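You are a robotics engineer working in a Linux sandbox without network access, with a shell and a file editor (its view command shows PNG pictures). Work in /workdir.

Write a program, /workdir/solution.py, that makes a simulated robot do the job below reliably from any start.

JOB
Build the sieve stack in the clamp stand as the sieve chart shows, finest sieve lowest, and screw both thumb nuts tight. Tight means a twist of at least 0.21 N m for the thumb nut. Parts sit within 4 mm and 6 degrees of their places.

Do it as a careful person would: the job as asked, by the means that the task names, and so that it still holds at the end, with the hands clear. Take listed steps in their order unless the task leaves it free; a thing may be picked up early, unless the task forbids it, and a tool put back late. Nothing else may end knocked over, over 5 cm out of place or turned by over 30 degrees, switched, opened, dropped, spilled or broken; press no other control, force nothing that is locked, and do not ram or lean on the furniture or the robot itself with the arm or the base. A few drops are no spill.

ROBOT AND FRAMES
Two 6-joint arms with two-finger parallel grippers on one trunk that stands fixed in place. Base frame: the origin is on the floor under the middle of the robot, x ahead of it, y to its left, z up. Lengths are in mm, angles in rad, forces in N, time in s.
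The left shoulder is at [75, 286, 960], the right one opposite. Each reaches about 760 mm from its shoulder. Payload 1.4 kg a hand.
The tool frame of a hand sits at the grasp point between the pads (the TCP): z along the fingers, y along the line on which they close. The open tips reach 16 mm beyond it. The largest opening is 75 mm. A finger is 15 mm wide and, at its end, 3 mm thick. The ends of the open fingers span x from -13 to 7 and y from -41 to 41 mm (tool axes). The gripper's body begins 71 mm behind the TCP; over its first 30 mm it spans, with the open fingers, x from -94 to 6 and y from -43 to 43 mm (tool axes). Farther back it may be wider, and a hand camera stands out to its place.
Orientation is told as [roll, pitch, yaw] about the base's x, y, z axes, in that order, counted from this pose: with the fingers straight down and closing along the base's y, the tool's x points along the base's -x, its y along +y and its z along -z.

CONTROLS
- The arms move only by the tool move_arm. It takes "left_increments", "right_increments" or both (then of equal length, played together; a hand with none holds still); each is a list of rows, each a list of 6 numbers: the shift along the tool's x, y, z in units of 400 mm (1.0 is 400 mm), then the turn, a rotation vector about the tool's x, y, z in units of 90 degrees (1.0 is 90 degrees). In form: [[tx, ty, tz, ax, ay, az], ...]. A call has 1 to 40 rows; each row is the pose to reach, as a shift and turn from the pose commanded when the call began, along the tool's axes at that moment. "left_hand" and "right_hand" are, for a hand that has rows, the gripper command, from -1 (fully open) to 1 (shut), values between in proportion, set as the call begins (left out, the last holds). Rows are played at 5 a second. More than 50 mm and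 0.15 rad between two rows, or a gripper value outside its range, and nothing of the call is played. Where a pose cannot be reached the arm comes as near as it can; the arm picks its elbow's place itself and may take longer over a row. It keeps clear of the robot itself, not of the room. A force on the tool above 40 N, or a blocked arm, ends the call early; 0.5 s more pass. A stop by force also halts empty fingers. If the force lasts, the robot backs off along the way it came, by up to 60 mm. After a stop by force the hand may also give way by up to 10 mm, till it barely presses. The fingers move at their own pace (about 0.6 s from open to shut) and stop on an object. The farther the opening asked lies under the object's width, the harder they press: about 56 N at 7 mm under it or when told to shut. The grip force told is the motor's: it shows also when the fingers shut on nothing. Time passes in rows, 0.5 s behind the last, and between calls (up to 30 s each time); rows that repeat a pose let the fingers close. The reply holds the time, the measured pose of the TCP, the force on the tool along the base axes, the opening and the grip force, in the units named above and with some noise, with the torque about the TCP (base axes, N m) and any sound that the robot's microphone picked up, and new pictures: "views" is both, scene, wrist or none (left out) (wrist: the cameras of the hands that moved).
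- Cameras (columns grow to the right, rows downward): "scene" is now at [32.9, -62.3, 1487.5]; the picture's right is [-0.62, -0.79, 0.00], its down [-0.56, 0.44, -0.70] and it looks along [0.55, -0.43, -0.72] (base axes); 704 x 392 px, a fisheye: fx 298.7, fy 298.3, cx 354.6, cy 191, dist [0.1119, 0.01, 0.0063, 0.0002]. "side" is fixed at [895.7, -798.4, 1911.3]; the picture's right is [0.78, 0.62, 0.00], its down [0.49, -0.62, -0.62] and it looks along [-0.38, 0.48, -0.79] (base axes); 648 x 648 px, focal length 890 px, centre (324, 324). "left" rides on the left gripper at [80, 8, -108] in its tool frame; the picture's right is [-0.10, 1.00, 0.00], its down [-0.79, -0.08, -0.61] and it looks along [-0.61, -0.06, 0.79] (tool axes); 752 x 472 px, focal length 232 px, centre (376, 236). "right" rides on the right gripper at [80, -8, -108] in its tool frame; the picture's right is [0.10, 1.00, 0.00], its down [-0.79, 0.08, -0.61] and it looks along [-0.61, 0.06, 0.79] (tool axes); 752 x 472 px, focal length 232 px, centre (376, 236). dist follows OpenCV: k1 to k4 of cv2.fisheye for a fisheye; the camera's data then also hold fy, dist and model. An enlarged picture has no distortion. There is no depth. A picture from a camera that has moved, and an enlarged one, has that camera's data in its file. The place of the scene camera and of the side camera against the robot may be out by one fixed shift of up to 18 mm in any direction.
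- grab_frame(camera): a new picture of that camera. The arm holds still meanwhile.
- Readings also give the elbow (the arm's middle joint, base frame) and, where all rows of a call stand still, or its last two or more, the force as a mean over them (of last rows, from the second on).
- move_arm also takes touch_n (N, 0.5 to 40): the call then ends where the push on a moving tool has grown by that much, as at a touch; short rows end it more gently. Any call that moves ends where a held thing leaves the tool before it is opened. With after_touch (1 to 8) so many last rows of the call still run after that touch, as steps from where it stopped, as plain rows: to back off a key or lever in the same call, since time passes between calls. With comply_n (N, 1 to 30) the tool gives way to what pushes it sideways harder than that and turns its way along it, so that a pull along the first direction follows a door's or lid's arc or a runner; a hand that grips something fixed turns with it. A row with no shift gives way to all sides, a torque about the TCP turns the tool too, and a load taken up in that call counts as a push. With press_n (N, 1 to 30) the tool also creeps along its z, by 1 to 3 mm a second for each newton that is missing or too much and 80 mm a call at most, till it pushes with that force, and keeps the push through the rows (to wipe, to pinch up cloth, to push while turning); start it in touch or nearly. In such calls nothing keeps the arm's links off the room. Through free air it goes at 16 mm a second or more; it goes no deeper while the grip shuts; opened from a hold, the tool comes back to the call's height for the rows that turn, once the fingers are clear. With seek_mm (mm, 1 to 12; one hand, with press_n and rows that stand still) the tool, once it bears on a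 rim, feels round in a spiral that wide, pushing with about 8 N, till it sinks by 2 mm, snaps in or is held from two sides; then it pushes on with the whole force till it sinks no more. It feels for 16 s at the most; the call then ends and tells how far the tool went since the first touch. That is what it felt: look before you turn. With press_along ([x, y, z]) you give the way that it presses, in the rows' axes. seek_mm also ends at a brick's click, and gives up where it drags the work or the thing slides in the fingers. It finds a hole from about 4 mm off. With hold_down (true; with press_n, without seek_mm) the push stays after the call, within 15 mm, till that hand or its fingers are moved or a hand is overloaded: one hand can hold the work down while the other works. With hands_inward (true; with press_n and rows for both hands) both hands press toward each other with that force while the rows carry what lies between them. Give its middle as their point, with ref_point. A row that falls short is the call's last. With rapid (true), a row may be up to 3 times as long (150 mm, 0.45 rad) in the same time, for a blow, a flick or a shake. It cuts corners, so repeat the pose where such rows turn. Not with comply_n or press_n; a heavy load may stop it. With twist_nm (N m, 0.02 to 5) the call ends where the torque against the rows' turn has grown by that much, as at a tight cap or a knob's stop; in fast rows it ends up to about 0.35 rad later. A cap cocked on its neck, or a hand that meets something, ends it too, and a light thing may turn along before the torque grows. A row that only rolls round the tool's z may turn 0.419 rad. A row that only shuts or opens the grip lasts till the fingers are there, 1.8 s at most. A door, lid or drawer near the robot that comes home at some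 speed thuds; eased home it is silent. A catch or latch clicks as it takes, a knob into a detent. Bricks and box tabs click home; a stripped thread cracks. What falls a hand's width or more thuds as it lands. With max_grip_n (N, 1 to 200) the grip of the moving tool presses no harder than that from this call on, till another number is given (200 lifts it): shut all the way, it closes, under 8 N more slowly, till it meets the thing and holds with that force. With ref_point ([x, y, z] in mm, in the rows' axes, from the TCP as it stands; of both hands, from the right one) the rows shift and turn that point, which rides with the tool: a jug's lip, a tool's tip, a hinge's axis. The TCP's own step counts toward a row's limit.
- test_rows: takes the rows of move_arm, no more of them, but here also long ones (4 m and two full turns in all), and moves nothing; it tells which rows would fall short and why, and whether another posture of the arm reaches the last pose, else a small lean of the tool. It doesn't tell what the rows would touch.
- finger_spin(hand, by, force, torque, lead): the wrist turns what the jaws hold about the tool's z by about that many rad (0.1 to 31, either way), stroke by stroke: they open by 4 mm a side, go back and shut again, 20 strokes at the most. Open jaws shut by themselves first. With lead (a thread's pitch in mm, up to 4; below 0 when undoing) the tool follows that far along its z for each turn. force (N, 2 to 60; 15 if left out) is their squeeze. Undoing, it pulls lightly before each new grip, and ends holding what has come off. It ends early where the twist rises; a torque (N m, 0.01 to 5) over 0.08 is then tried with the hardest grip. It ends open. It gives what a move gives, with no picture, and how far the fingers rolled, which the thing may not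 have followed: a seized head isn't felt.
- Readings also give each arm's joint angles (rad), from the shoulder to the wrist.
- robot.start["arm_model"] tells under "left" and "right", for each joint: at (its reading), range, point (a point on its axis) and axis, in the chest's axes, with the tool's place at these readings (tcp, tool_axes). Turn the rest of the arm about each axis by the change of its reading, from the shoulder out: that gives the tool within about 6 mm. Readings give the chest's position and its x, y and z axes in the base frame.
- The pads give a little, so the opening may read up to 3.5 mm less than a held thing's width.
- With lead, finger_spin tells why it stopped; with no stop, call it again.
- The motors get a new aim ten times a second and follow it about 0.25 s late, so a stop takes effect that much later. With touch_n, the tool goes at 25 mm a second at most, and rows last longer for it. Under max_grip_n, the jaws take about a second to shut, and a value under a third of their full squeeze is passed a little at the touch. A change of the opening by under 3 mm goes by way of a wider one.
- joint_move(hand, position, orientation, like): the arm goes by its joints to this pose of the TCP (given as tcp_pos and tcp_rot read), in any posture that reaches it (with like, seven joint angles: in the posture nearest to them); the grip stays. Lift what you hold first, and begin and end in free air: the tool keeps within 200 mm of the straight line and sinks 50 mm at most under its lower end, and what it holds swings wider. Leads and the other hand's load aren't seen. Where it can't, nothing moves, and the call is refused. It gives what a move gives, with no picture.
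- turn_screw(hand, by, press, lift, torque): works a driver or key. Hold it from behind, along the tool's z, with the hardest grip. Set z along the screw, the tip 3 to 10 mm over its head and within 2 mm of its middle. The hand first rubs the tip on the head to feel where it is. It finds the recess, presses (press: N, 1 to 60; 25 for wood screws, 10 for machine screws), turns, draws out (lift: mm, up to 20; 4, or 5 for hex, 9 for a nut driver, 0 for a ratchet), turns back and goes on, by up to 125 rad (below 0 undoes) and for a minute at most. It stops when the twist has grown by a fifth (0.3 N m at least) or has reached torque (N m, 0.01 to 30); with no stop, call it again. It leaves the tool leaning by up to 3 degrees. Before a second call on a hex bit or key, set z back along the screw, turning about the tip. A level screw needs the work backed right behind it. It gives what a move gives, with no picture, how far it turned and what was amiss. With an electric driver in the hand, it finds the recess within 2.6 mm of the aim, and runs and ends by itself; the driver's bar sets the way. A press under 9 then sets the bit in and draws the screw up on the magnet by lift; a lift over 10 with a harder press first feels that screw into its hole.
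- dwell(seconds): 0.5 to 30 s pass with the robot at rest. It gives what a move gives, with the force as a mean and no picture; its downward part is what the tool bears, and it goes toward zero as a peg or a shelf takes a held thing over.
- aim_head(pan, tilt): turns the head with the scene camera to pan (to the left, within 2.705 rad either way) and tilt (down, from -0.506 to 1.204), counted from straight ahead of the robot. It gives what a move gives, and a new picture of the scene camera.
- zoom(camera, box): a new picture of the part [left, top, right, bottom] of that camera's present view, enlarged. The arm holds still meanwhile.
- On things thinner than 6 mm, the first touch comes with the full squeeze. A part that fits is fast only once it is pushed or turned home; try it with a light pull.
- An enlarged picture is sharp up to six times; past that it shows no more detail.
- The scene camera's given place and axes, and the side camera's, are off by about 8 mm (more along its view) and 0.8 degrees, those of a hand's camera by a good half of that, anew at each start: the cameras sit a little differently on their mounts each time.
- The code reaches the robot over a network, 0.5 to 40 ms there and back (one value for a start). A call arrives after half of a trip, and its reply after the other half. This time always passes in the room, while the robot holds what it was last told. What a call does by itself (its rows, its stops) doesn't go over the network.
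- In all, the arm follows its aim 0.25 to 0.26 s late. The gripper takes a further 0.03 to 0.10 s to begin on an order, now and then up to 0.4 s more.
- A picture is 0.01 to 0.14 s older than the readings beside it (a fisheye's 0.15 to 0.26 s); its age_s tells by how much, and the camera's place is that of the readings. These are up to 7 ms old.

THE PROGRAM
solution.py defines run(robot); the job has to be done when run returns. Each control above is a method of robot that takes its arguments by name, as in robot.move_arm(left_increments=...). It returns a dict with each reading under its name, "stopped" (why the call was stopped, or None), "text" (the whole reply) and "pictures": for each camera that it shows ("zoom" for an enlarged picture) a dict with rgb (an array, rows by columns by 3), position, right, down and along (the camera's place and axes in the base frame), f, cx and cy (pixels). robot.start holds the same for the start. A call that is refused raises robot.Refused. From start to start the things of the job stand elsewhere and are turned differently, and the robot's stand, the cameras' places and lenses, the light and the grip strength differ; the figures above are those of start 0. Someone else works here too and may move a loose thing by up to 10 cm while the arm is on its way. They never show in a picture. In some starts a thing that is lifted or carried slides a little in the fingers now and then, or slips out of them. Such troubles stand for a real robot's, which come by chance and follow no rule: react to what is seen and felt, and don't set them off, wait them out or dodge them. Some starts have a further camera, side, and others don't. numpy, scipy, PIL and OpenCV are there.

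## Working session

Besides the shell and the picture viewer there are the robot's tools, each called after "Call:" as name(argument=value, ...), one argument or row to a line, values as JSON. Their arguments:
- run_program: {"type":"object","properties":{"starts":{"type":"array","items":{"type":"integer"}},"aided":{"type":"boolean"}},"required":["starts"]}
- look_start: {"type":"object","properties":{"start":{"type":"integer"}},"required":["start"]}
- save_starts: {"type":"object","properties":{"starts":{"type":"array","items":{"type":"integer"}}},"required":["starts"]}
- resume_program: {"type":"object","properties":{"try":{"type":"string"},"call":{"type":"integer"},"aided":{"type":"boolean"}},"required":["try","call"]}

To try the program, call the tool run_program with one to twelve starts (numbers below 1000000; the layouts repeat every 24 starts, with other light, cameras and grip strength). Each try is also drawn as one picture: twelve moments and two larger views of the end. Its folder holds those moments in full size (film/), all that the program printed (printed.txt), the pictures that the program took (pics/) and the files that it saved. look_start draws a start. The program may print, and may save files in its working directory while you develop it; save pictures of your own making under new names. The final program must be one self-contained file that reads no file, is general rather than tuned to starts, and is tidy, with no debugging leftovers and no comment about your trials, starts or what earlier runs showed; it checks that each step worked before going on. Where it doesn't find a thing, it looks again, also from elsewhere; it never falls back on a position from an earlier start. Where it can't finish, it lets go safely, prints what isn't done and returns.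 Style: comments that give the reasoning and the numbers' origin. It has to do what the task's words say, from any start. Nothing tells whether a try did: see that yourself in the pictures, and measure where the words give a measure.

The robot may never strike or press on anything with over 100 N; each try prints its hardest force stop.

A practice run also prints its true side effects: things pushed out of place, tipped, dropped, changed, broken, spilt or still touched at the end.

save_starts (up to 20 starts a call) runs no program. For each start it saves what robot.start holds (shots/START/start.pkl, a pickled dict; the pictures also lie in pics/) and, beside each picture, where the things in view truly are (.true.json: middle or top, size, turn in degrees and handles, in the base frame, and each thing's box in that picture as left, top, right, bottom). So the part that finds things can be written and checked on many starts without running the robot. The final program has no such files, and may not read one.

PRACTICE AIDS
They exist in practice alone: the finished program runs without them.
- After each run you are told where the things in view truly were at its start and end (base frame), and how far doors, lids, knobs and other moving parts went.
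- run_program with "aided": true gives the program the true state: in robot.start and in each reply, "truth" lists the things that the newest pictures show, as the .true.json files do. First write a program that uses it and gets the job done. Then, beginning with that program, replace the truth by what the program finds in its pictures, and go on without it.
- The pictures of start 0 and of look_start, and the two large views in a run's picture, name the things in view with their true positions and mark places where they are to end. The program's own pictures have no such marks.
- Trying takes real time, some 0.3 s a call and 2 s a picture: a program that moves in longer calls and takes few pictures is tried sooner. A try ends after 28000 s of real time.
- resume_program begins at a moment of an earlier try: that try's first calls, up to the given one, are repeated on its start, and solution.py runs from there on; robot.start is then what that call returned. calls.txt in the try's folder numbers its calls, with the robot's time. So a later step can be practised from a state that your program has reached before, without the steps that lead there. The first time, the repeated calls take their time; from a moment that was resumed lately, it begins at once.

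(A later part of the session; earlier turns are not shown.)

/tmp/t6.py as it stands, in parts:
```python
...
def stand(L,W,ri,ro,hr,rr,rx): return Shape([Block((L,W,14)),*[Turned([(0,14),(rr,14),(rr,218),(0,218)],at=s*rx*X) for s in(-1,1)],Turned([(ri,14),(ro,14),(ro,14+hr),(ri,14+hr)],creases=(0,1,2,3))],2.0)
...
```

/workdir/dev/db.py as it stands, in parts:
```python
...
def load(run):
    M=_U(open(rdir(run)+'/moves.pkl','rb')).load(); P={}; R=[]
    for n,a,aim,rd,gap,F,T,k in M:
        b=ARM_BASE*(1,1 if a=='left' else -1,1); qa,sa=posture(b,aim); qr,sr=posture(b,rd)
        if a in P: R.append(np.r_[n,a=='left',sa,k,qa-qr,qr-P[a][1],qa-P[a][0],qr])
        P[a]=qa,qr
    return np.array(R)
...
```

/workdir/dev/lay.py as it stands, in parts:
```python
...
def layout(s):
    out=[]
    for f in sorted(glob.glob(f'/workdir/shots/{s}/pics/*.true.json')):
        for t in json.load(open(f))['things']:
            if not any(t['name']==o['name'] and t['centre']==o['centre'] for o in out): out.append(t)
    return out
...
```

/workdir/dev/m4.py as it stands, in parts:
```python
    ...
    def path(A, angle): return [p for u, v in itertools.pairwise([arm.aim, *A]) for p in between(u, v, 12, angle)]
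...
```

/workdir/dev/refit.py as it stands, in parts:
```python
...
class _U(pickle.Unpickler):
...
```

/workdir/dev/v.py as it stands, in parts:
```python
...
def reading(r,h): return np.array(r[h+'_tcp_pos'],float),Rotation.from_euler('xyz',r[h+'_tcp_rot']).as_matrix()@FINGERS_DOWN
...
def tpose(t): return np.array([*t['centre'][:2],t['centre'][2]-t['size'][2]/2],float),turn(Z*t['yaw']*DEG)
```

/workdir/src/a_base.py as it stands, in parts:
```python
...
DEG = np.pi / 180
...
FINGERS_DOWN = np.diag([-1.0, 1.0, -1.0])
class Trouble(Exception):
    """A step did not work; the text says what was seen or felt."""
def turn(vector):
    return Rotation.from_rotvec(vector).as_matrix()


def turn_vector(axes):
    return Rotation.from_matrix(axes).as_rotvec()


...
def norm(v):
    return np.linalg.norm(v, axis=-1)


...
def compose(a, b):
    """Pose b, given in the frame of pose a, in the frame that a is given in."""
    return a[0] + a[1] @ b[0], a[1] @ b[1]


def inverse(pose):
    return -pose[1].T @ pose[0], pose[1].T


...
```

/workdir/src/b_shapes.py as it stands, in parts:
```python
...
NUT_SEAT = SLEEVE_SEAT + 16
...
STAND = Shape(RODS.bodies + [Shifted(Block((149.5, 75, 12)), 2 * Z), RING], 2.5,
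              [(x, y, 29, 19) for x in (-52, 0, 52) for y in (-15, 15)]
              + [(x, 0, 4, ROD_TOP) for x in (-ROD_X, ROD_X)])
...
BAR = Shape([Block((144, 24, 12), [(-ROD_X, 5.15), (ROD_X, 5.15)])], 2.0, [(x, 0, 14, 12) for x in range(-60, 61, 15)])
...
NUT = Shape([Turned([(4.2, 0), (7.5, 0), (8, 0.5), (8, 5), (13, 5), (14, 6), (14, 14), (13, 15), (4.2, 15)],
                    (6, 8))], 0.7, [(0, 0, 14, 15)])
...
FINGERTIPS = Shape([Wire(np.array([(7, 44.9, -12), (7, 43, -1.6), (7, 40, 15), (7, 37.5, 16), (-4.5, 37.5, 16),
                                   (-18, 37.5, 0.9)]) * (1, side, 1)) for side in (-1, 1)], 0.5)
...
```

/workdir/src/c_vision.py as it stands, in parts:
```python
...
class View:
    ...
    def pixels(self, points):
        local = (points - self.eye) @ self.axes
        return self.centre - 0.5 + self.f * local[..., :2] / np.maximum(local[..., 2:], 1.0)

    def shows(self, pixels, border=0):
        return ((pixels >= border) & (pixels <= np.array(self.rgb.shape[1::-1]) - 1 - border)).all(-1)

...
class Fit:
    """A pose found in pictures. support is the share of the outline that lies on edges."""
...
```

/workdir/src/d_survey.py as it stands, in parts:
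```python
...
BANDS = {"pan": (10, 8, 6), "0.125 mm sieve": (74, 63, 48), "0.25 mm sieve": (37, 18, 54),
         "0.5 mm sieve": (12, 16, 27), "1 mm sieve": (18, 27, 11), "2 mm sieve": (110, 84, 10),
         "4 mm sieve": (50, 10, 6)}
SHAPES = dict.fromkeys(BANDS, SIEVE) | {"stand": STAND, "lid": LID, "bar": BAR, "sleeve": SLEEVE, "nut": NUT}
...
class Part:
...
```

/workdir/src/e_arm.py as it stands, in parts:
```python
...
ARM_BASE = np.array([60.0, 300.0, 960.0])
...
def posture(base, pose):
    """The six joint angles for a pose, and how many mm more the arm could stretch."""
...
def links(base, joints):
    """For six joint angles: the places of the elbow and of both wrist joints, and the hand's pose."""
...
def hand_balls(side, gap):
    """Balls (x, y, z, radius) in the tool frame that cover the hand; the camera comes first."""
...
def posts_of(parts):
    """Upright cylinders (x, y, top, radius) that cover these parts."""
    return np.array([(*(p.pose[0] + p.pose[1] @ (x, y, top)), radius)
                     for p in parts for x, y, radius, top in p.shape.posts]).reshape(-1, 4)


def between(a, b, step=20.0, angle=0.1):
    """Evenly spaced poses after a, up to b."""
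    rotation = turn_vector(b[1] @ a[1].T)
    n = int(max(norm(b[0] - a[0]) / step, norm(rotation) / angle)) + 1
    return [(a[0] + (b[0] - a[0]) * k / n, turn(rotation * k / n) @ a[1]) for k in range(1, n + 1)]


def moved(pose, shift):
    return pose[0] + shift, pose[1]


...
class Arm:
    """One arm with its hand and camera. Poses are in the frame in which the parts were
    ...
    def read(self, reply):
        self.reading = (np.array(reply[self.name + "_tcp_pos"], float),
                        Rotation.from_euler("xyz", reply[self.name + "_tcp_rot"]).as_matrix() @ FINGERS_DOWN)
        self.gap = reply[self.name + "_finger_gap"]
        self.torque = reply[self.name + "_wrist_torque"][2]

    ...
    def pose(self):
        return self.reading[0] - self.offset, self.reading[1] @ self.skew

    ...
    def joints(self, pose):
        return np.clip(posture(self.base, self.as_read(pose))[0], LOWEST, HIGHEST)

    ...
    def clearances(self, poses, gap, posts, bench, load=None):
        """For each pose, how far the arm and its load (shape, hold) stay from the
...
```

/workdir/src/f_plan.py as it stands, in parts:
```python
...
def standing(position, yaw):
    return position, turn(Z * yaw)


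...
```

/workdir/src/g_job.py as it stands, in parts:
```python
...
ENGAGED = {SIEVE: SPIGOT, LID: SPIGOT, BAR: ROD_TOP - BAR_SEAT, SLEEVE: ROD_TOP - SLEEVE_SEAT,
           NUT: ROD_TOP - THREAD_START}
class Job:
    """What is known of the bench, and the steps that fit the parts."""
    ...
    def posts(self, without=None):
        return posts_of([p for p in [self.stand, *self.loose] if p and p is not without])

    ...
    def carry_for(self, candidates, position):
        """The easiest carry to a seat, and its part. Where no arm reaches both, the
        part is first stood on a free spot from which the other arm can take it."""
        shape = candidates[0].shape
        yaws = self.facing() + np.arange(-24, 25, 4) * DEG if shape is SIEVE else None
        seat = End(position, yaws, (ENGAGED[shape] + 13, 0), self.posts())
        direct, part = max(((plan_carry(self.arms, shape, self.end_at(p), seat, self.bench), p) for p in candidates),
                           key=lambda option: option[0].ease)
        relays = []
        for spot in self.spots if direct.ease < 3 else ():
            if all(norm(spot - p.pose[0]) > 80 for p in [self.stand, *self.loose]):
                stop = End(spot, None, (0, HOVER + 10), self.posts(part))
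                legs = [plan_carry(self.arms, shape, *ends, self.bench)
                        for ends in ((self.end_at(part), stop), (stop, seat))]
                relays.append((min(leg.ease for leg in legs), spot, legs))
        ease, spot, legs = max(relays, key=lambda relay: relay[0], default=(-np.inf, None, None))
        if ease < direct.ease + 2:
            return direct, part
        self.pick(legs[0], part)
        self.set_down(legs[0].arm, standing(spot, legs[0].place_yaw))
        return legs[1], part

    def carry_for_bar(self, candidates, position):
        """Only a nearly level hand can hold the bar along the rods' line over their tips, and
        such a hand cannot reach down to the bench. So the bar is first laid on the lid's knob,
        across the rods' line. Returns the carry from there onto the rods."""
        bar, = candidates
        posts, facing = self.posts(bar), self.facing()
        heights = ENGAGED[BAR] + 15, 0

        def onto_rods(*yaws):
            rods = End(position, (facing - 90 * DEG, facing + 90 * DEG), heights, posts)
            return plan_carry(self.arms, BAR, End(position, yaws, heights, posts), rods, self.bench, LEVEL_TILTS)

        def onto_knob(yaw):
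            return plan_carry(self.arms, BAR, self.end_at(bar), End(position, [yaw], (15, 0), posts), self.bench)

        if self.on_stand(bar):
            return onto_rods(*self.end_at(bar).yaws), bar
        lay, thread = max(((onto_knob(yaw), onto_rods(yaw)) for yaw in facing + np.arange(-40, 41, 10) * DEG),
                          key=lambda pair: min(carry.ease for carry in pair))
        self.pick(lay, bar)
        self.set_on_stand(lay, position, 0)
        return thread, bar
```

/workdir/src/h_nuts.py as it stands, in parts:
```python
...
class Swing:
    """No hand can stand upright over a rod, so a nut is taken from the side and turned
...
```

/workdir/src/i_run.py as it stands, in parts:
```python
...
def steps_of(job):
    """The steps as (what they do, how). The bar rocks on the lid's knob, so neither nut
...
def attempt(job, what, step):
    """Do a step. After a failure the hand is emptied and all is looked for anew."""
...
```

```bash
cd /workdir && cat > dev/mock.py <<'EOF'
# dry run of the whole program on the 24 layouts: joint model + perfect vision. usage: mock.py seed layouts...
exec(open('/workdir/dev/v.py').read())
sys.path.insert(0,'/workdir/dev'); from lay import layout
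import traceback
D=np.array([1,5.5,1.5,13,9,9])*1e-3
class Robot:
    class Refused(Exception): pass
    def __init__(s,n,rng):
        s.start=pickle.load(open(f'/workdir/shots/{n}/start.pkl','rb')); s.rng=rng; s.n=0; s.t=0; s.worst={}
        s.aim={h:reading(s.start,h) for h in('left','right')}; s.pose=dict(s.aim); s.gap=dict(left=75,right=75)
        s.base=dict(left=ARM_BASE,right=ARM_BASE*(1,-1,1)); s.q={h:posture(s.base[h],s.aim[h])[0] for h in s.aim}
        s.shift=rng.normal(0,9,3)
        s.err={h:(rng.normal(0,4,3)-s.shift,turn(rng.normal(0,1,3)*(3,1.5,3.5)*DEG)) for h in s.aim}
    def true(s,h,p=None): p=p or s.pose[h]; return p[0]-s.err[h][0],p[1]@s.err[h][1]
    def move_arm(s,**k):
        h='left' if 'left_increments' in k else 'right'; a0=s.aim[h]; s.n+=1; arm=JOB.arms[h=='right']; out={}
        for r in k[h+'_increments']:
            a=compose(a0,(np.array(r[:3])*400,turn(np.array(r[3:])*90*DEG)))
            assert norm(a[0]-s.aim[h][0])<50 and norm(turn_vector(a[1]@s.aim[h][1].T))<.15
            s.aim[h]=a; s.t+=.2
            c=posture(s.base[h],(a[0]+s.rng.normal(0,.55,3),a[1]))[0]; s.q[h]=np.clip(s.q[h],c-D,c+D); s.pose[h]=links(s.base[h],s.q[h])[1]
            if JOB.stand and STEP[0][:3] not in('run','scr'):
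                P=JOB.posts(); t=s.true(h)
                P=P[norm(P[:,:3]-t[0])>42] if STEP[0][-3:]!='bar' else posts_of([Part('',STAND,JOB.stand.pose)])
                c=arm.clearances([t],s.gap[h],P,JOB.bench)[0]
                if c<s.worst.get(STEP[0],(4,))[0]: s.worst[STEP[0]]=(round(c),[f.name for f in traceback.extract_stack()[-7:-3] if f.name not in('settle','g','fit_next')][-2:])
        s.t+=.5
        if h+'_hand' in k:
            o=(1-k[h+'_hand'])/2*75; nm=STEP[0].split()[-1]
            s.gap[h]=35 if abs(o-42)<.1 else o if o>1 else dict(lid=23,bar=23,sleeve=19).get(nm,27)
        e=Rotation.from_matrix(s.pose[h][1]@FINGERS_DOWN).as_euler('xyz')
        return {h+'_tcp_pos':s.pose[h][0].round(1),h+'_tcp_rot':e.round(3),h+'_finger_gap':s.gap[h],h+'_wrist_torque':[0,0,.5*(s.gap[h]==27)],'stopped':None}
STEP=['']; CUR=[None]
class V: pass
def _view(arm,points,margin):
    CUR[0]=arm; R.n+=1; R.t+=.8
    c=compose(arm.mount,inverse(arm.pose)); p=c[0]+points@c[1].T
    if not arm.camera.shows(arm.camera.pixels(p)).any(): raise Trouble('looks past')
    return V()
Arm.view=_view
def locate(views,shape,guess,reach,tilt=0,yaw=0,others=(),grain=0):
    a=CUR[0]
    if shape is FINGERTIPS or a.held and shape is a.held.shape: return Fit(guess,1)
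    if shape is NUT and reach==2.5: return Fit(moved(guess,-min(1,guess[0][2]-JOB.stand.pose[0][2]-NUT_SEAT)*Z),1)
    return Fit(compose(compose(a.pose,inverse(R.true(a.name))),guess),1)
Job.head_tiles=lambda j,pan:None
def bench_height(t): return 775+R.shift[2]
def find_parts(tiles,bench,names,known):
    if names==['stand']: return [Part('stand',STAND,standing(S+R.shift,np.pi/2))]
    return [p for p in PARTS if p.name in names and (p in JOB.loose or not JOB.at_stand)]
_pick=Job.pick
def g(j,c,p): OUT.append(f"{p.name[:3].strip()}:{c.arm.name[0]}{c.tilt/DEG:.0f}/{c.pick_yaw/DEG:.0f}/{c.place_yaw/DEG:.0f}:{c.ease:.0f}" if c.ease<11 or VERB else f"{c.arm.name[0]}{c.tilt/DEG:.0f}"); _pick(j,c,p)
Job.pick=g
_reh=Swing.rehearse
def reh(s): OUT.append(f'{s.arm.name[0]}~{np.ptp(s.yaws)/DEG:.0f}'); _reh(s)
Swing.rehearse=reh
_print=print
def print(t): t.startswith('A nut') or OUT.append('\n   '+t)
VERB=os.environ.get('V')
names=list(BANDS)+['lid','bar','sleeve','sleeve','nut','nut']
for n in list(map(int,sys.argv[2:])) or range(24):
    R=Robot(n,np.random.default_rng(n+100*int(sys.argv[1]))); L=layout(n); st=[t for t in L if t['name']=='clamp stand']
    S=np.array([*st[0]['centre'][:2],775.]) if st else np.array({7:(565,60,775.),11:(515,-40,775.),16:(515,-90,775.)}[n])
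    T=[t for k in('pan','test sieve','sieve lid','clamp bar','sleeve','nut') for t in L if k in t['name']]
    PARTS=[Part(k,SHAPES[k],moved(tpose(t),R.shift)) for k,t in zip(names,T)]; OUT=[]; JOB=Job(R); t0=time.time()
    for what,step in steps_of(JOB):
        STEP[0]=what
        if not attempt(JOB,what,step): break
    _print(n,S[:2],' '.join(OUT),f'| {R.n} calls {time.time()-t0:.0f}s',{k[8:]:v for k,v in R.worst.items()},flush=True)
EOF
(python3 dev/mock.py 0 0 1 2 3 4 5 6 7 8 9 10 11 > /tmp/a.txt 2>&1 &) ; timeout 550 python3 dev/mock.py 0 12 13 14 15 16 17 18 19 20 21 22 23 > /tmp/b.txt 2>&1; sleep 5; cat /tmp/a.txt /tmp/b.txt | cut -c1-420
```

```text
0 [ 565. -140.] pan:r38/31/16:6 0.1:r38/39/16:5 0.2:r38/-10/16:5 0.5:r38/55/16:4 1 m:r38/27/16:5 2 m:r38/1/16:5 4 m:r38/48/16:5 lid:r38/-27/17:8 r38 
   Could not fit the bar: the right arm falls short. r38 
   Could not fit the bar: the right arm falls short. 
   Could not fit the bar: the right arm falls short. 
   Could not fit the bar: the right arm has no free way. 
   Could not fit the bar: the right arm has no free way. | 273 calls 14s {'pan': (2, ['attempt', 'set_on_stand']), '0.125 mm sieve': (4, ['attempt', 'set_on_stand']), '0.25 mm sieve': (3, ['attempt', 'set_on_stand'])}
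1 [515. -90.] pan:r38/40/24:6 0.1:r38/48/24:5 0.2:r38/-18/24:5 0.5:r38/48/24:5 1 m:r38/41/24:5 2 m:r38/-4/24:5 4 m:r38/55/24:5 lid:r38/1/25:8 l46 l78 sle:r38/27/68:8 
   Could not fit the sleeve: the right arm falls short. 
   Could not fit the sleeve: the right arm falls short. 
   Could not fit the sleeve: the right arm falls short. 
   Could not fit the sleeve: the right arm falls short. 
   Could not fit the sleeve: the right arm falls short. | 301 calls 15s {'pan': (2, ['attempt', 'set_on_stand']), '0.125 mm sieve': (1, ['attempt', 'set_on_stand']), '0.25 mm sieve': (1, ['attempt', 'set_on_stand']), '0.5 mm sieve': (0, ['attempt', 'set_on_stand']), '1 mm sieve': (4, ['set_on_stand', 'bring_over']), '4 mm sieve': (4, ['set_on_stand', 'release']), 'sleeve': (-5, ['back_out', 'rise'])}
2 [565. -90.] pan:l38/-25/-24:6 0.1:r38/37/24:5 0.2:r38/-10/24:5 0.5:l40/-16/-24:4 1 m:r38/29/24:5 2 m:r38/2/24:5 4 m:r38/46/24:5 lid:r38/-5/22:8 r40 l80 sle:r38/44/16:6 sle:r46/17/27:5 
   Could not fit the sleeve: the right hand does not get to the sleeve. sle:l48/-49/-34:4 
   Could not fit the sleeve: the right arm has no free way. 
   Could not fit the sleeve: the right arm has no free way. 
   Could not fit the sleeve: the right arm has no free way. 
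   Could not fit the sleeve: the right arm has no free way. | 344 calls 18s {'pan': (2, ['set_on_stand', 'release']), '0.125 mm sieve': (0, ['attempt', 'set_on_stand']), '0.25 mm sieve': (0, ['attempt', 'set_on_stand']), '0.5 mm sieve': (3, ['attempt', 'set_on_stand']), '1 mm sieve': (4, ['set_on_stand', 'bring_over']), '4 mm sieve': (4, ['set_on_stand', 'release'])}
3 [465.  60.] pan:l38/-17/-12:6 0.1:r38/55/24:4 0.2:r38/13/24:4 0.5:l38/-6/-20:4 1 m:l38/-36/-24:4 2 m:l38/-15/-24:4 
   Could not fit the 2 mm sieve: the left arm has no free way. 2 m:l38/-15/-24:4 
   Could not fit the 2 mm sieve: the left arm has no free way. 2 m:l38/-15/-24:4 
   Could not fit the 2 mm sieve: the left arm has no free way. 2 m:l38/-15/-24:4 
   Could not fit the 2 mm sieve: the left arm has no free way. 2 m:l38/-15/-24:4 
   Could not fit the 2 mm sieve: the left arm has no free way. | 197 calls 20s {'pan': (4, ['attempt', 'set_on_stand']), '0.125 mm sieve': (1, ['attempt', 'set_on_stand']), '0.25 mm sieve': (1, ['attempt', 'set_on_stand']), '0.5 mm sieve': (1, ['set_on_stand', 'release']), '1 mm sieve': (3, ['attempt', 'set_on_stand'])}
4 [515.  10.] pan:l38/-20/-24:6 0.1:l38/-25/-24:4 0.2:r38/10/24:4 0.5:l38/-8/-24:4 1 m:l38/-37/-24:4 2 m:r38/22/24:4 4 m:l38/-9/-24:4 lid:r38/-2/27:8 l38 l78 
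   Could not fit the bar: the bar does not sit on its seat. r78 sle:r44/18/64:6 sle:l44/-60/-69:7 
   Could not fit the sleeve: the left arm falls short. 
   Could not fit the sleeve: the left arm falls short. 
   Could not fit the sleeve: the left arm falls short. 
   Could not fit the sleeve: the left arm falls short. 
   Could not fit the sleeve: the left arm falls short. | 365 calls 17s {'pan': (-3, ['pick', 'travel']), '0.125 mm sieve': (1, ['attempt', 'set_on_stand']), '0.25 mm sieve': (-2, ['attempt', 'set_on_stand']), '0.5 mm sieve': (1, ['attempt', 'set_on_stand']), '1 mm sieve': (3, ['set_on_stand', 'bring_over']), '2 mm sieve': (-3, ['pick', 'travel'])}
5 [465.  10.] pan:r38/33/24:6 
   Could not fit the pan: the right arm has no free way. 
   Could not fit the pan: the right arm has no free way. 
   Could not fit the pan: the right arm has no free way. 
   Could not fit the pan: the right arm has no free way. 
   Could not fit the pan: the right arm has no free way. | 34 calls 7s {'pan': (-3, ['pick', 'travel'])}
6 [565. -90.] pan:l40/-24/-24:5 0.1:r38/42/24:5 0.2:r38/-7/24:5 0.5:l42/-16/-24:3 1 m:r38/33/24:5 2 m:r38/11/24:5 4 m:r38/47/24:5 lid:r38/-18/24:8 r38 l80 sle:r38/-5/18:6 sle:r44/39/29:5 
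   Could not fit the sleeve: the right hand does not get to the sleeve. sle:r46/46/29:5 
   Could not fit the sleeve: the right arm falls short. 
   Could not fit the sleeve: the right arm has no free way. 
   Could not fit the sleeve: the right arm has no free way. 
   Could not fit the sleeve: the right arm has no free way. | 333 calls 17s {'pan': (3, ['attempt', 'set_on_stand']), '0.125 mm sieve': (2, ['attempt', 'set_on_stand']), '0.25 mm sieve': (0, ['attempt', 'set_on_stand']), '0.5 mm sieve': (3, ['attempt', 'set_on_stand']), '1 mm sieve': (3, ['set_on_stand', 'bring_over'])}
7 [565.  60.] pan:l38/-12/-24:6 0.1:l38/-17/-24:5 0.2:r40/8/24:4 0.5:l38/-1/-24:5 1 m:r44/19/24:3 2 m:r46/2/24:3 4 m:l38/-3/-24:5 lid:l38/-51/-25:8 l42 r82 sle:l52/-30/-65:5 sle:l50/-50/-69:5 
   Could not fit the sleeve: the sleeve does not sit on its seat. sle:l38/-20/-20:5 
   Could not fit the sleeve: the left arm falls short. 
   Could not fit the sleeve: the left arm falls short. 
   Could not fit the sleeve: the left arm falls short. 
   Could not fit the sleeve: the left arm falls short. | 367 calls 28s {'pan': (1, ['attempt', 'set_on_stand']), '0.125 mm sieve': (1, ['attempt', 'set_on_stand']), '0.25 mm sieve': (1, ['attempt', 'set_on_stand']), '0.5 mm sieve': (0, ['attempt', 'set_on_stand']), '4 mm sieve': (4, ['set_on_stand', 'lower']), 'sleeve': (-13, ['back_out', 'rise'])}
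8 [515. -90.] pan:l38/-30/-20:5 0.1:r38/47/24:5 0.2:r38/-13/24:5 0.5:r40/35/24:4 1 m:r38/37/24:5 2 m:r38/10/24:5 4 m:r38/54/24:5 lid:r38/4/24:8 r38 l80 sle:r42/23/67:7 
   Could not fit the sleeve: the right arm falls short. sle:r42/23/67:7 
   Could not fit the sleeve: the right arm falls short. 
   Could not fit the sleeve: the right arm falls short. 
   Could not fit the sleeve: the right arm falls short. 
   Could not fit the sleeve: the right arm falls short. | 331 calls 17s {'pan': (2, ['attempt', 'set_on_stand']), '0.125 mm sieve': (2, ['attempt', 'set_on_stand']), '0.25 mm sieve': (1, ['attempt', 'set_on_stand']), '0.5 mm sieve': (3, ['attempt', 'set_on_stand']), '1 mm sieve': (3, ['set_on_stand', 'lower']), '2 mm sieve': (3, ['attempt', 'set_on_stand'])}
9 [565. -90.] pan:r38/12/24:6 
   Could not fit the pan: the right arm has no free way. 
   Could not fit the pan: the right arm has no free way. 
   Could not fit the pan: the right arm has no free way. 
   Could not fit the pan: the right arm has no free way. 
   Could not fit the pan: the right arm has no free way. | 34 calls 7s {'pan': (-4, ['set_down', 'release'])}
10 [565.  10.] pan:l38/-18/-24:6 0.1:l38/-21/-24:4 0.2:r38/2/24:4 0.5:l38/-10/-24:4 1 m:l38/-35/-24:4 2 m:r38/18/24:4 4 m:l38/-8/-24:4 lid:r42/10/32:7 l44 l78 
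   Could not fit the bar: the left arm falls short. 
   Could not fit the bar: the left arm falls short. 
   Could not fit the bar: the left arm falls short. 
   Could not fit the bar: the left arm falls short. 
   Could not fit the bar: the left arm falls short. | 311 calls 12s {'pan': (0, ['attempt', 'set_on_stand']), '0.125 mm sieve': (1, ['attempt', 'set_on_stand']), '0.25 mm sieve': (1, ['attempt', 'set_on_stand']), '0.5 mm sieve': (1, ['attempt', 'set_on_stand']), '1 mm sieve': (3, ['set_on_stand', 'bring_over']), 'lid': (3, ['attempt', 'set_on_stand']), 'bar': (-12, ['back_out', 'rise'])}
11 [515. -40.] pan:r38/44/20:6 0.1:r38/52/20:4 0.2:r38/-1/20:4 0.5:l38/-13/-24:4 1 m:r38/39/24:4 2 m:r38/16/24:4 4 m:l38/-13/-24:4 lid:r38/8/31:8 l42 l78 sle:r42/60/67:7 sle:r48/-5/64:6 
   Could not fit the sleeve: the right arm falls short. 
   Could not fit the sleeve: the right arm falls short. 
   Could not fit the sleeve: the right arm falls short. 
   Could not fit the sleeve: the right arm falls short. 
   Could not fit the sleeve: the right arm falls short. | 345 calls 16s {'pan': (3, ['attempt', 'set_on_stand']), '0.125 mm sieve': (1, ['attempt', 'set_on_stand']), '0.25 mm sieve': (2, ['attempt', 'set_on_stand']), '0.5 mm sieve': (1, ['attempt', 'set_on_stand']), '2 mm sieve': (4, ['set_on_stand', 'bring_over']), 'lid': (3, ['attempt', 'set_on_stand']), 'sleeve': (-21, ['back_out', 'rise'])}
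12 [615.  10.] pan:l40/-15/-20:6 0.1:l40/-20/-20:4 0.2:r44/10/24:3 0.5:l42/-6/-24:4 1 m:l44/-29/-24:3 2 m:r48/17/24:2 4 m:l48/-9/-24:3 lid:r52/12/30:5 bar:l52/-58/-20:5 r88 sle:r52/26/25:3 sle:l52/-18/-22:3 nut:r52/8/32:3 r38 nut:l52/-20/-22:6 
   Could not run the right nut down: the right arm falls short. 
   Could not run the right nut down: the right arm has no free way. 
   Could not run the right nut down: the right arm has no free way. 
   Could not run the right nut down: the right arm has no free way. 
   Could not run the right nut down: the right arm has no free way. | 436 calls 46s {'pan': (3, ['attempt', 'set_on_stand']), '0.125 mm sieve': (3, ['attempt', 'set_on_stand']), '0.25 mm sieve': (3, ['attempt', 'set_on_stand']), '0.5 mm sieve': (3, ['attempt', 'set_on_stand'])}
13 [465. -90.] pan:r38/14/24:6 
   Could not fit the pan: the right arm has no free way. pan:r38/14/24:6 
   Could not fit the pan: the right arm has no free way. 
   Could not fit the pan: the right arm has no free way. 
   Could not fit the pan: the right arm has no free way. 
   Could not fit the pan: the right arm has no free way. | 46 calls 9s {'pan': (-3, ['pick', 'travel'])}
14 [ 515. -140.] pan:r38/17/20:6 
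   Could not fit the pan: the right arm has no free way. pan:r38/17/20:6 
   Could not fit the pan: the right arm has no free way. pan:r38/17/20:6 
   Could not fit the pan: the right arm has no free way. pan:r38/17/20:6 
   Could not fit the pan: the right arm has no free way. pan:r38/17/20:6 
   Could not fit the pan: the right arm has no free way. | 51 calls 11s {}
15 [565.  10.] pan:l38/-19/-20:6 0.1:r38/51/24:4 0.2:r38/9/24:4 0.5:l38/-9/-24:4 1 m:l38/-35/-24:4 2 m:r40/19/24:4 4 m:l38/-13/-24:4 lid:r44/-6/31:7 r48 r82 
   Could not fit the bar: the bar does not sit on its seat. r80 
   Could not fit the bar: the right arm falls short. r78 
   Could not fit the bar: the right arm falls short. 
   Could not fit the bar: the right arm falls short. 
   Could not fit the bar: the right arm falls short. | 313 calls 13s {'pan': (3, ['attempt', 'set_on_stand']), '0.125 mm sieve': (1, ['attempt', 'set_on_stand']), '0.25 mm sieve': (1, ['attempt', 'set_on_stand']), '0.5 mm sieve': (2, ['attempt', 'set_on_stand']), '1 mm sieve': (3, ['set_on_stand', 'release']), '2 mm sieve': (2, ['pick', 'travel']), 'lid': (2, ['attempt', 'set_on_stand']), 'bar': (3, ['pick', 'travel'
16 [515. -90.] pan:r38/31/24:6 0.1:r38/46/24:5 0.2:r38/-5/24:5 0.5:l38/-18/-24:4 1 m:r38/39/24:5 2 m:r38/11/24:5 4 m:r38/52/24:5 lid:r38/-19/26:8 r38 l78 sle:r38/54/68:8 
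   Could not fit the sleeve: the right arm falls short. sle:r42/68/68:6 
   Could not fit the sleeve: the right arm falls short. 
   Could not fit the sleeve: the right arm falls short. 
   Could not fit the sleeve: the right arm falls short. 
   Could not fit the sleeve: the right arm falls short. | 317 calls 17s {'pan': (0, ['attempt', 'set_on_stand']), '0.125 mm sieve': (0, ['attempt', 'set_on_stand']), '0.25 mm sieve': (0, ['attempt', 'set_on_stand']), '0.5 mm sieve': (1, ['attempt', 'set_on_stand']), '1 mm sieve': (3, ['set_on_stand', 'bring_over'])}
17 [565.  10.] pan:l38/-15/-16:6 0.1:r38/48/24:4 0.2:r38/12/24:4 0.5:l38/-6/-24:4 1 m:l38/-37/-24:4 2 m:l38/-46/-24:4 4 m:l40/-8/-24:4 lid:r40/13/31:7 r44 r78 sle:r48/45/68:6 sle:r52/5/57:3 
   Could not fit the sleeve: the right hand does not get to the sleeve. sle:r52/5/57:3 
   Could not fit the sleeve: the right arm falls short. 
   Could not fit the sleeve: the right arm has no free way. 
   Could not fit the sleeve: the right arm has no free way. 
   Could not fit the sleeve: the right arm has no free way. | 349 calls 16s {'pan': (3, ['attempt', 'set_on_stand']), '0.125 mm sieve': (0, ['attempt', 'set_on_stand']), '0.25 mm sieve': (1, ['attempt', 'set_on_stand']), '0.5 mm sieve': (2, ['attempt', 'set_on_stand']), '1 mm sieve': (3, ['attempt', 'set_on_stand']), 'lid': (3, ['attempt', 'set_on_stand'])}
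18 [565. -90.] pan:r40/34/20:6 0.1:r38/42/20:5 0.2:r38/-4/20:5 0.5:l42/-20/-24:3 1 m:r38/31/20:5 2 m:r38/6/20:5 4 m:r38/50/20:5 lid:r38/-19/22:8 r46 l82 sle:r40/-8/16:6 
   Could not fit the sleeve: the right arm falls short. sle:r40/-8/16:6 
   Could not fit the sleeve: the right hand does not get to the sleeve. sle:r40/-8/16:6 
   Could not fit the sleeve: the right arm falls short. 
   Could not fit the sleeve: the right arm has no free way. 
   Could not fit the sleeve: the right arm has no free way. | 352 calls 18s {'pan': (-3, ['pick', 'travel']), '0.125 mm sieve': (2, ['attempt', 'set_on_stand']), '0.25 mm sieve': (1, ['attempt', 'set_on_stand']), '0.5 mm sieve': (1, ['attempt', 'set_on_stand'])}
19 [ 515. -140.] pan:r38/11/20:6 
   Could not fit the pan: the right arm has no free way. pan:r38/11/20:6 
   Could not fit the pan: the right arm has no free way. pan:r38/11/20:6 
   Could not fit the pan: the right arm has no free way. pan:r38/11/20:6 
   Could not fit the pan: the right arm has no free way. pan:r38/11/20:6 
   Could not fit the pan: the right arm has no free way. | 51 calls 10s {}
20 [515. -40.] pan:l38/-21/-16:5 0.1:r38/47/24:4 0.2:r38/8/24:4 0.5:l38/-10/-24:4 1 m:r38/45/24:4 2 m:r38/17/24:4 4 m:r38/58/24:4 lid:r38/-7/31:8 r38 r78 
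   Could not fit the bar: the right arm falls short. 
   Could not fit the bar: the right arm has no free way. 
   Could not fit the bar: the right arm has no free way. 
   Could not fit the bar: the right arm has no free way. 
   Could not fit the bar: the right arm has no free way. | 279 calls 13s {'pan': (4, ['attempt', 'set_on_stand']), '0.125 mm sieve': (1, ['attempt', 'set_on_stand']), '0.25 mm sieve': (2, ['attempt', 'set_on_stand']), '0.5 mm sieve': (1, ['attempt', 'set_on_stand']), '1 mm sieve': (4, ['attempt', 'set_on_stand']), '2 mm sieve': (3, ['set_on_stand', 'bring_over']), 'lid': (4, ['attempt', 'set_on_stand'])}
21 [515. -90.] pan:r40/29/24:5 
   Could not fit the pan: the right arm has no free way. pan:r40/29/24:5 
   Could not fit the pan: the right arm has no free way. pan:r40/29/24:5 
   Could not fit the pan: the right arm has no free way. pan:r40/29/24:5 
   Could not fit the pan: the right arm has no free way. pan:r40/29/24:5 
   Could not fit the pan: the right arm has no free way. | 51 calls 10s {}
22 [ 565. -140.] pan:r38/34/16:6 0.1:r38/36/16:5 0.2:r38/-26/16:5 0.5:r40/32/16:4 1 m:r38/20/16:5 2 m:r38/-0/16:5 4 m:r38/45/16:5 lid:r38/-11/17:8 r34 
   Could not fit the bar: the right arm falls short. 
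   Could not fit the bar: the right arm has no free way. 
   Could not fit the bar: the right arm has no free way. 
   Could not fit the bar: the right arm has no free way. 
   Could not fit the bar: the right arm has no free way. | 237 calls 14s {'pan': (3, ['set_on_stand', 'bring_over']), '0.125 mm sieve': (2, ['attempt', 'set_on_stand']), '0.25 mm sieve': (3, ['attempt', 'set_on_stand'])}
23 [515.  10.] pan:l38/-18/-24:6 0.1:l38/-23/-24:4 0.2:r38/-3/24:4 0.5:l38/-5/-24:4 1 m:l38/-34/-24:4 2 m:l38/-35/-24:4 
   Could not fit the 2 mm sieve: the left arm has no free way. 2 m:l38/-35/-24:4 4 m:l38/-10/-24:4 lid:r38/13/27:8 r38 r78 sle:r40/34/64:7 sle:l38/-10/-69:8 
   Could not fit the sleeve: the sleeve does not sit on its seat. sle:l38/-69/-69:7 
   Could not fit the sleeve: the left arm falls short. 
   Could not fit the sleeve: the left arm falls short. 
   Could not fit the sleeve: the left arm falls short. 
   Could not fit the sleeve: the left arm falls short. | 380 calls 22s {'pan': (1, ['attempt', 'set_on_stand']), '0.125 mm sieve': (1, ['attempt', 'set_on_stand']), '0.25 mm sieve': (0, ['attempt', 'set_on_stand']), '0.5 mm sieve': (1, ['attempt', 'set_on_stand']), '1 mm sieve': (4, ['attempt', 'set_on_stand']), '2 mm sieve': (-4, ['pick', 'travel'])}
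```

```bash
cd /workdir && cat > dev/ed.py <<'EOF'
def sub(f, a, b, n=1):
    f='/workdir/'+f; s=open(f).read(); assert s.count(a)>=1, (f,a); assert n==0 or s.count(a)==n, (f,a,s.count(a)); open(f,'w').write(s.replace(a,b))
def cut(f,a,b,new):
    f='/workdir/'+f; s=open(f).read(); i=s.index(a); j=s.index(b,i) if b else len(s); open(f,'w').write(s[:i]+new+s[j:])
EOF
python3 - <<'EOF'
exec(open('dev/ed.py').read())
f='src/g_job.py'
sub(f,'(ENGAGED[shape] + 13, 0)','(ENGAGED[shape] + 13,)')
sub(f,'heights = ENGAGED[BAR] + 15, 0','heights = ENGAGED[BAR] + 15, 10')
sub(f,'[yaw], (15, 0), posts','[yaw], (15,), posts')
sub('dev/mock.py',"def print(t): t.startswith('A nut') or OUT.append('\\n   '+t)","TRIES=int(os.environ.get('T',1))\ndef print(t): t.startswith('A nut') or OUT.append('\\n   '+t[10:]+str([(f.name,f.lineno) for f in traceback.extract_tb(sys.exc_info()[2]) if 'g_job' in f.filename or 'h_nuts' in f.filename][-2:]))")
sub('dev/mock.py',"s.worst.get(STEP[0],(4,))","s.worst.get(STEP[0],(0,))")
EOF
python3 dev/mock.py 0 0 1 2 3 & python3 dev/mock.py 0 4 5 6 7; wait
```

```text
0 [ 565. -140.] r38 r38 r38 r38 r38 r38 r38 r38 r38 
   fit the bar: the right arm falls short.[('set_on_stand', 294), ('bring_over', 268)] | 239 calls 10s {}
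4 [515.  10.] l38 l38 r38 l38 l38 r38 l38 r38 l38 l78 
   fit the bar: the left arm falls short.[('set_on_stand', 294), ('bring_over', 268)] | 280 calls 11s {'pan': (-3, ['pick', 'travel']), '2 mm sieve': (-4, ['pick', 'travel'])}
1 [515. -90.] r38 r38 r38 r38 r38 r38 r38 r38 l46 l78 r38 
   fit the sleeve: the right arm falls short.[('set_on_stand', 294), ('bring_over', 268)] | 286 calls 13s {}
5 [465.  10.] l38 r38 r38 l38 r38 r38 r38 l38 l38 l78 r38 l38 r38 l38 
   fit the nut: the left arm falls short.[('set_on_stand', 294), ('bring_over', 268)] | 395 calls 18s {}
2 [565. -90.] l44 r38 r38 l50 r38 r38 r38 r38 r40 l80 r42 r50 
   fit the sleeve: the right hand does not get to the sleeve.[('fit_next', 335), ('pick', 236)] | 314 calls 13s {}
6 [565. -90.] l48 r38 r38 r52 r38 r38 r38 r38 r38 
   fit the bar: the right arm falls short.[('set_on_stand', 294), ('bring_over', 268)] | 269 calls 10s {}
7 [565.  60.] l38 l38 r48 l38 l48 r52 l38 l38 l42 r82 l48 sle:l52/-50/-20:9 
   fit the sleeve: the left hand does not get to the sleeve.[('fit_next', 335), ('pick', 236)] | 321 calls 13s {}
3 [465.  60.] l38 l38 r38 l38 l38 r38 l38 r40 l38 r78 l38 l40 l38 
   fit the nut: the left arm falls short.[('fit_next', 335), ('pick', 234)] | 352 calls 16s {}
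```

```bash
cd /workdir && python3 - <<'EOF'
exec(open('dev/ed.py').read())
sub('dev/mock.py',"    return Fit(compose(compose(a.pose,inverse(R.true(a.name))),guess),1)","    p=compose(compose(a.pose,inverse(R.true(a.name))),guess); return Fit((p[0],turn(turn_vector(p[1]))),1)")
EOF
cat > dev/mk.sh <<'EOF'
#!/bin/bash
cd /workdir; python3 dev/mock.py $1 $(seq 0 11) > /tmp/a.txt 2>&1 & python3 dev/mock.py $1 $(seq 12 23) > /tmp/b.txt 2>&1; wait; cat /tmp/a.txt /tmp/b.txt | cut -c1-300
EOF
chmod +x dev/mk.sh; dev/mk.sh 0
```

```text
0 [ 565. -140.] r38 r38 r38 r38 r38 r38 r38 r38 r38 l84 r38 r44 r38 r44 r~127 r~102 r~127 | 507 calls 19s {}
1 [515. -90.] r38 r38 r38 r38 r38 r38 r38 r38 l46 l78 r38 r42 r38 r42 r~132 l~117 r~132 | 477 calls 21s {}
2 [565. -90.] l44 r38 r38 l50 r38 r38 r38 r38 r40 l80 r42 r50 r42 r50 r~127 l~107 r~127 | 499 calls 20s {}
3 [465.  60.] l38 l38 r38 l38 l38 r38 l38 r40 l38 r78 l38 l40 l38 nut:r52/0/43:8 r~122 l~127 r~122 | 513 calls 21s {}
4 [515.  10.] l38 l38 r38 l38 l38 r38 l38 r38 l38 l78 r40 l38 r40 r50 r~127 l~127 r~127 | 508 calls 21s {'pan': (-3, ['pick', 'travel']), '2 mm sieve': (-4, ['pick', 'travel'])}
5 [465.  10.] l38 r38 r38 l38 r38 r38 r38 l38 l38 l78 r38 l38 r38 l38 r~127 l~127 r~127 | 500 calls 21s {}
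6 [565. -90.] l48 r38 r38 r52 r38 r38 r38 r38 r38 l80 r40 r48 r40 r48 r~122 l~102 r~127 | 519 calls 20s {}
7 [565.  60.] l38 l38 r48 l38 l48 r52 l38 l38 l42 r82 l48 sle:l52/-50/-20:9 l48 l40 r~107 l~122 r~107 | 502 calls 20s {}
8 [515. -90.] l38 r38 r38 r42 r38 r38 r38 r38 r38 l80 r38 r40 r38 r40 r~132 l~117 r~132 | 509 calls 22s {}
9 [565. -90.] r38 
   fit the pan: the right arm has no free way.[('set_on_stand', 284), ('travel', 45)] | 20 calls 2s {'pan': (-3, ['pick', 'travel'])}
10 [565.  10.] l38 l38 r38 l38 l38 r44 l42 r46 l44 l78 r46 r38 l44 r46 l44 r~117 l~117 r~117 | 529 calls 30s {}
11 [515. -40.] r38 r38 r38 l38 r38 r38 l40 r38 l42 l78 r38 r46 r38 r46 r~127 l~122 r~127 | 520 calls 21s {}
12 [615.  10.] l44 l46 r52 l48 l50 2 m:r52/10/20:9 l52 lid:l52/-50/-27:9 bar:l52/-58/-20:5 r88 sle:r52/26/32:3 sle:l52/-18/-22:6 nut:r52/8/32:3 r38 nut:l52/-20/-22:6 r~102 l~102 r~102 | 530 calls 28s {}
13 [465. -90.] r38 
   fit the pan: the right arm has no free way.[('pick', 223), ('travel', 45)] | 11 calls 2s {}
14 [ 515. -140.] r38 
   fit the pan: the right arm has no free way.[('pick', 223), ('travel', 45)] | 11 calls 2s {}
15 [565.  10.] l38 l38 r40 l38 l38 r44 l40 r48 r48 r82 r48 l44 r48 r38 l44 r~112 l~122 r~112 | 515 calls 30s {}
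16 [515. -90.] r38 r38 r38 r44 r38 r38 r38 r38 r38 l78 r38 r38 r38 r38 r~132 l~117 r~132 | 485 calls 20s {}
17 [565.  10.] l38 l38 r38 l38 l40 l42 l44 r44 r44 r78 r44 sle:r52/5/43:7 r44 nut:r52/-1/43:7 r~117 l~117 r~117 | 500 calls 19s {}
18 [565. -90.] r40 r38 r38 l50 r38 r38 r38 r40 r46 l84 r44 r50 r44 r50 r~122 l~107 r~122 | 497 calls 20s {'pan': (-3, ['pick', 'travel'])}
19 [ 515. -140.] r38 
   fit the pan: the right arm has no free way.[('pick', 223), ('travel', 45)] | 11 calls 2s {}
20 [515. -40.] l38 r38 r38 l38 r38 r38 r38 r38 r38 r78 r38 l44 r38 r48 r~127 l~122 r~132 | 496 calls 21s {}
21 [515. -90.] r42 
   fit the pan: the right arm has no free way.[('pick', 223), ('travel', 45)] | 11 calls 2s {}
22 [ 565. -140.] r38 r38 r38 r40 r38 r38 r38 r38 r34 l82 r38 r44 r38 r44 r~127 r~112 r~132 | 490 calls 19s {}
23 [515.  10.] l38 l38 r38 l38 l38 l38 
   fit the 2 mm sieve: the left arm has no free way.[('set_on_stand', 284), ('travel', 45)] | 146 calls 8s {}
```

```bash
cd /workdir && grep survey runs/030_start51/log.txt | head -2; cat > /tmp/t.py <<'EOF'
exec(open('/workdir/dev/refit.py').read().split("if __name__")[0])
job=_U(open('runs/030_start51/state0183.pkl','rb')).load(); M=_U(open('runs/030_start51/moves.pkl','rb')).load()
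arm=job.arms[0]; arm.offset,arm.skew=job.at_stand[arm]; posts=posts_of([job.stand]); print(job.stand.pose[0],arm.offset)
last=None
for n,a,aim,rd,gap,F,T,k in M:
    if 182<=n<=216 and a=='left':
        best=None
        for r in between(last or rd,rd,5):
            arm.reading=r; pose=arm.pose; balls=hand_balls(1,round(gap)); radii=np.r_[balls[:,3],[50]*4]
            elbow,*wrist=links(arm.base-arm.offset,arm.joints(pose))[0]
            at=np.r_[pose[0]+balls[:,:3]@pose[1].T,wrist,np.linspace(wrist[0],elbow,5)[1:3]]
            aside=norm(at[:,None,:2]-posts[:,:2])-posts[:,3]; over=at[:,None,2]-posts[:,2]
            ap=np.where((aside>0)&(over>0),np.hypot(aside,over),np.maximum(aside,over))-radii[:,None]
            i,j=np.unravel_index(ap.argmin(),ap.shape); c=(round(ap.min(),1),balls[i] if i<len(balls) else i-len(balls),posts[j],ap[-4:].min(1))
            if best is None or c[0]<best[0]: best=c
        last=rd; print(n,pose[0].round(),*best)
EOF
python3 /tmp/t.py
```

```text
  20 survey 13 of 13 bench 785.5 [455.9  66.3 785.6]
  232 survey 8 of 8 bench 785.5 [448.8  63.2 785.6]
[455.88  66.35 785.56] [ 13.29  -0.78 -15.83]
182 [372.  73. 950.] 44.4 [-4.5  7.5 16.   0.5] [456.59  66.2  925.56  29.  ] [170.66 113.6  218.06 270.83]
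184 [460. -68. 864.] -9.5 [-79.  28. -86.  15.] [ 457.59    8.37 1031.56    4.  ] [ 92.55  30.45 138.77 183.04]
186 [456. -72. 843.] -1.2 1 [ 457.59    8.37 1031.56    4.  ] [ 34.76  -1.24  86.22 132.81]
187 [455. -73. 840.] 2.7 1 [ 457.59    8.37 1031.56    4.  ] [ 29.17   2.69  82.57 130.  ]
189 [454. -73. 824.] 1.9 1 [ 457.59    8.37 1031.56    4.  ] [ 25.31   1.92  77.77 124.76]
190 [455. -73. 813.] 1.8 1 [ 457.59    8.37 1031.56    4.  ] [ 24.34   1.84  74.28 120.92]
191 [454. -73. 811.] 2.2 1 [ 457.59    8.37 1031.56    4.  ] [ 24.7    2.16  74.1  120.64]
193 [456. -73. 811.] 0.7 1 [ 457.59    8.37 1031.56    4.  ] [ 23.34   0.67  72.99 119.43]
194 [456. -73. 811.] 0.7 1 [ 457.59    8.37 1031.56    4.  ] [ 23.46   0.71  73.12 119.51]
195 [456. -73. 811.] -0.2 1 [ 457.59    8.37 1031.56    4.  ] [ 23.02  -0.23  72.89 119.  ]
196 [456. -73. 811.] -0.5 1 [ 457.59    8.37 1031.56    4.  ] [ 23.13  -0.54  73.1  118.97]
197 [456. -73. 811.] -0.4 1 [ 457.59    8.37 1031.56    4.  ] [ 23.93  -0.39  73.88 119.37]
198 [458. -73. 812.] -1.2 1 [ 457.59    8.37 1031.56    4.  ] [ 23.13  -1.22  73.42 118.96]
199 [453. -69. 854.] -1.2 1 [ 457.59    8.37 1031.56    4.  ] [ 23.12  -1.22  74.74 120.55]
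200 [458. -74. 866.] -1.6 1 [ 457.59    8.37 1031.56    4.  ] [ 38.48  -1.59  91.7  136.64]
202 [455. -70. 855.] -1.6 1 [ 457.59    8.37 1031.56    4.  ] [ 37.1   -1.57  90.96 135.94]
203 [456. -73. 849.] -1.4 1 [ 457.59    8.37 1031.56    4.  ] [ 32.26  -1.45  87.03 132.62]
204 [457. -74. 844.] -1.3 1 [ 457.59    8.37 1031.56    4.  ] [ 28.76  -1.3   83.35 129.74]
205 [457. -72. 835.] -1.9 1 [ 457.59    8.37 1031.56    4.  ] [ 25.01  -1.87  79.66 125.99]
206 [458. -74. 831.] -1.5 1 [ 457.59    8.37 1031.56    4.  ] [ 24.49  -1.46  78.63 124.85]
207 [457. -73. 825.] -1.3 1 [ 457.59    8.37 1031.56    4.  ] [ 23.99  -1.31  77.69 123.9 ]
208 [457. -73. 819.] -1.1 1 [ 457.59    8.37 1031.56    4.  ] [ 23.58  -1.14  76.3  122.26]
209 [457. -73. 813.] -0.9 1 [ 457.59    8.37 1031.56    4.  ] [ 23.66  -0.88  74.98 120.6 ]
210 [460. -77. 812.] -0.6 1 [ 457.59    8.37 1031.56    4.  ] [ 23.87  -0.57  73.73 119.24]
211 [460. -76. 811.] -0.5 1 [ 457.59    8.37 1031.56    4.  ] [ 25.36  -0.49  74.62 119.19]
212 [462. -78. 809.] -0.8 1 [ 457.59    8.37 1031.56    4.  ] [ 25.42  -0.84  73.87 118.01]
213 [455. -73. 851.] -0.7 1 [ 457.59    8.37 1031.56    4.  ] [ 25.47  -0.67  75.11 119.7 ]
214 [463. -77. 865.] -2.2 1 [ 457.59    8.37 1031.56    4.  ] [ 36.6   -2.16  91.03 135.83]
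215 [ 158.  449. 1015.] -17.1 [-79.  28. -86.  15.] [ 457.59    8.37 1031.56    4.  ] [ 81.17  20.29 123.72 172.45]
```

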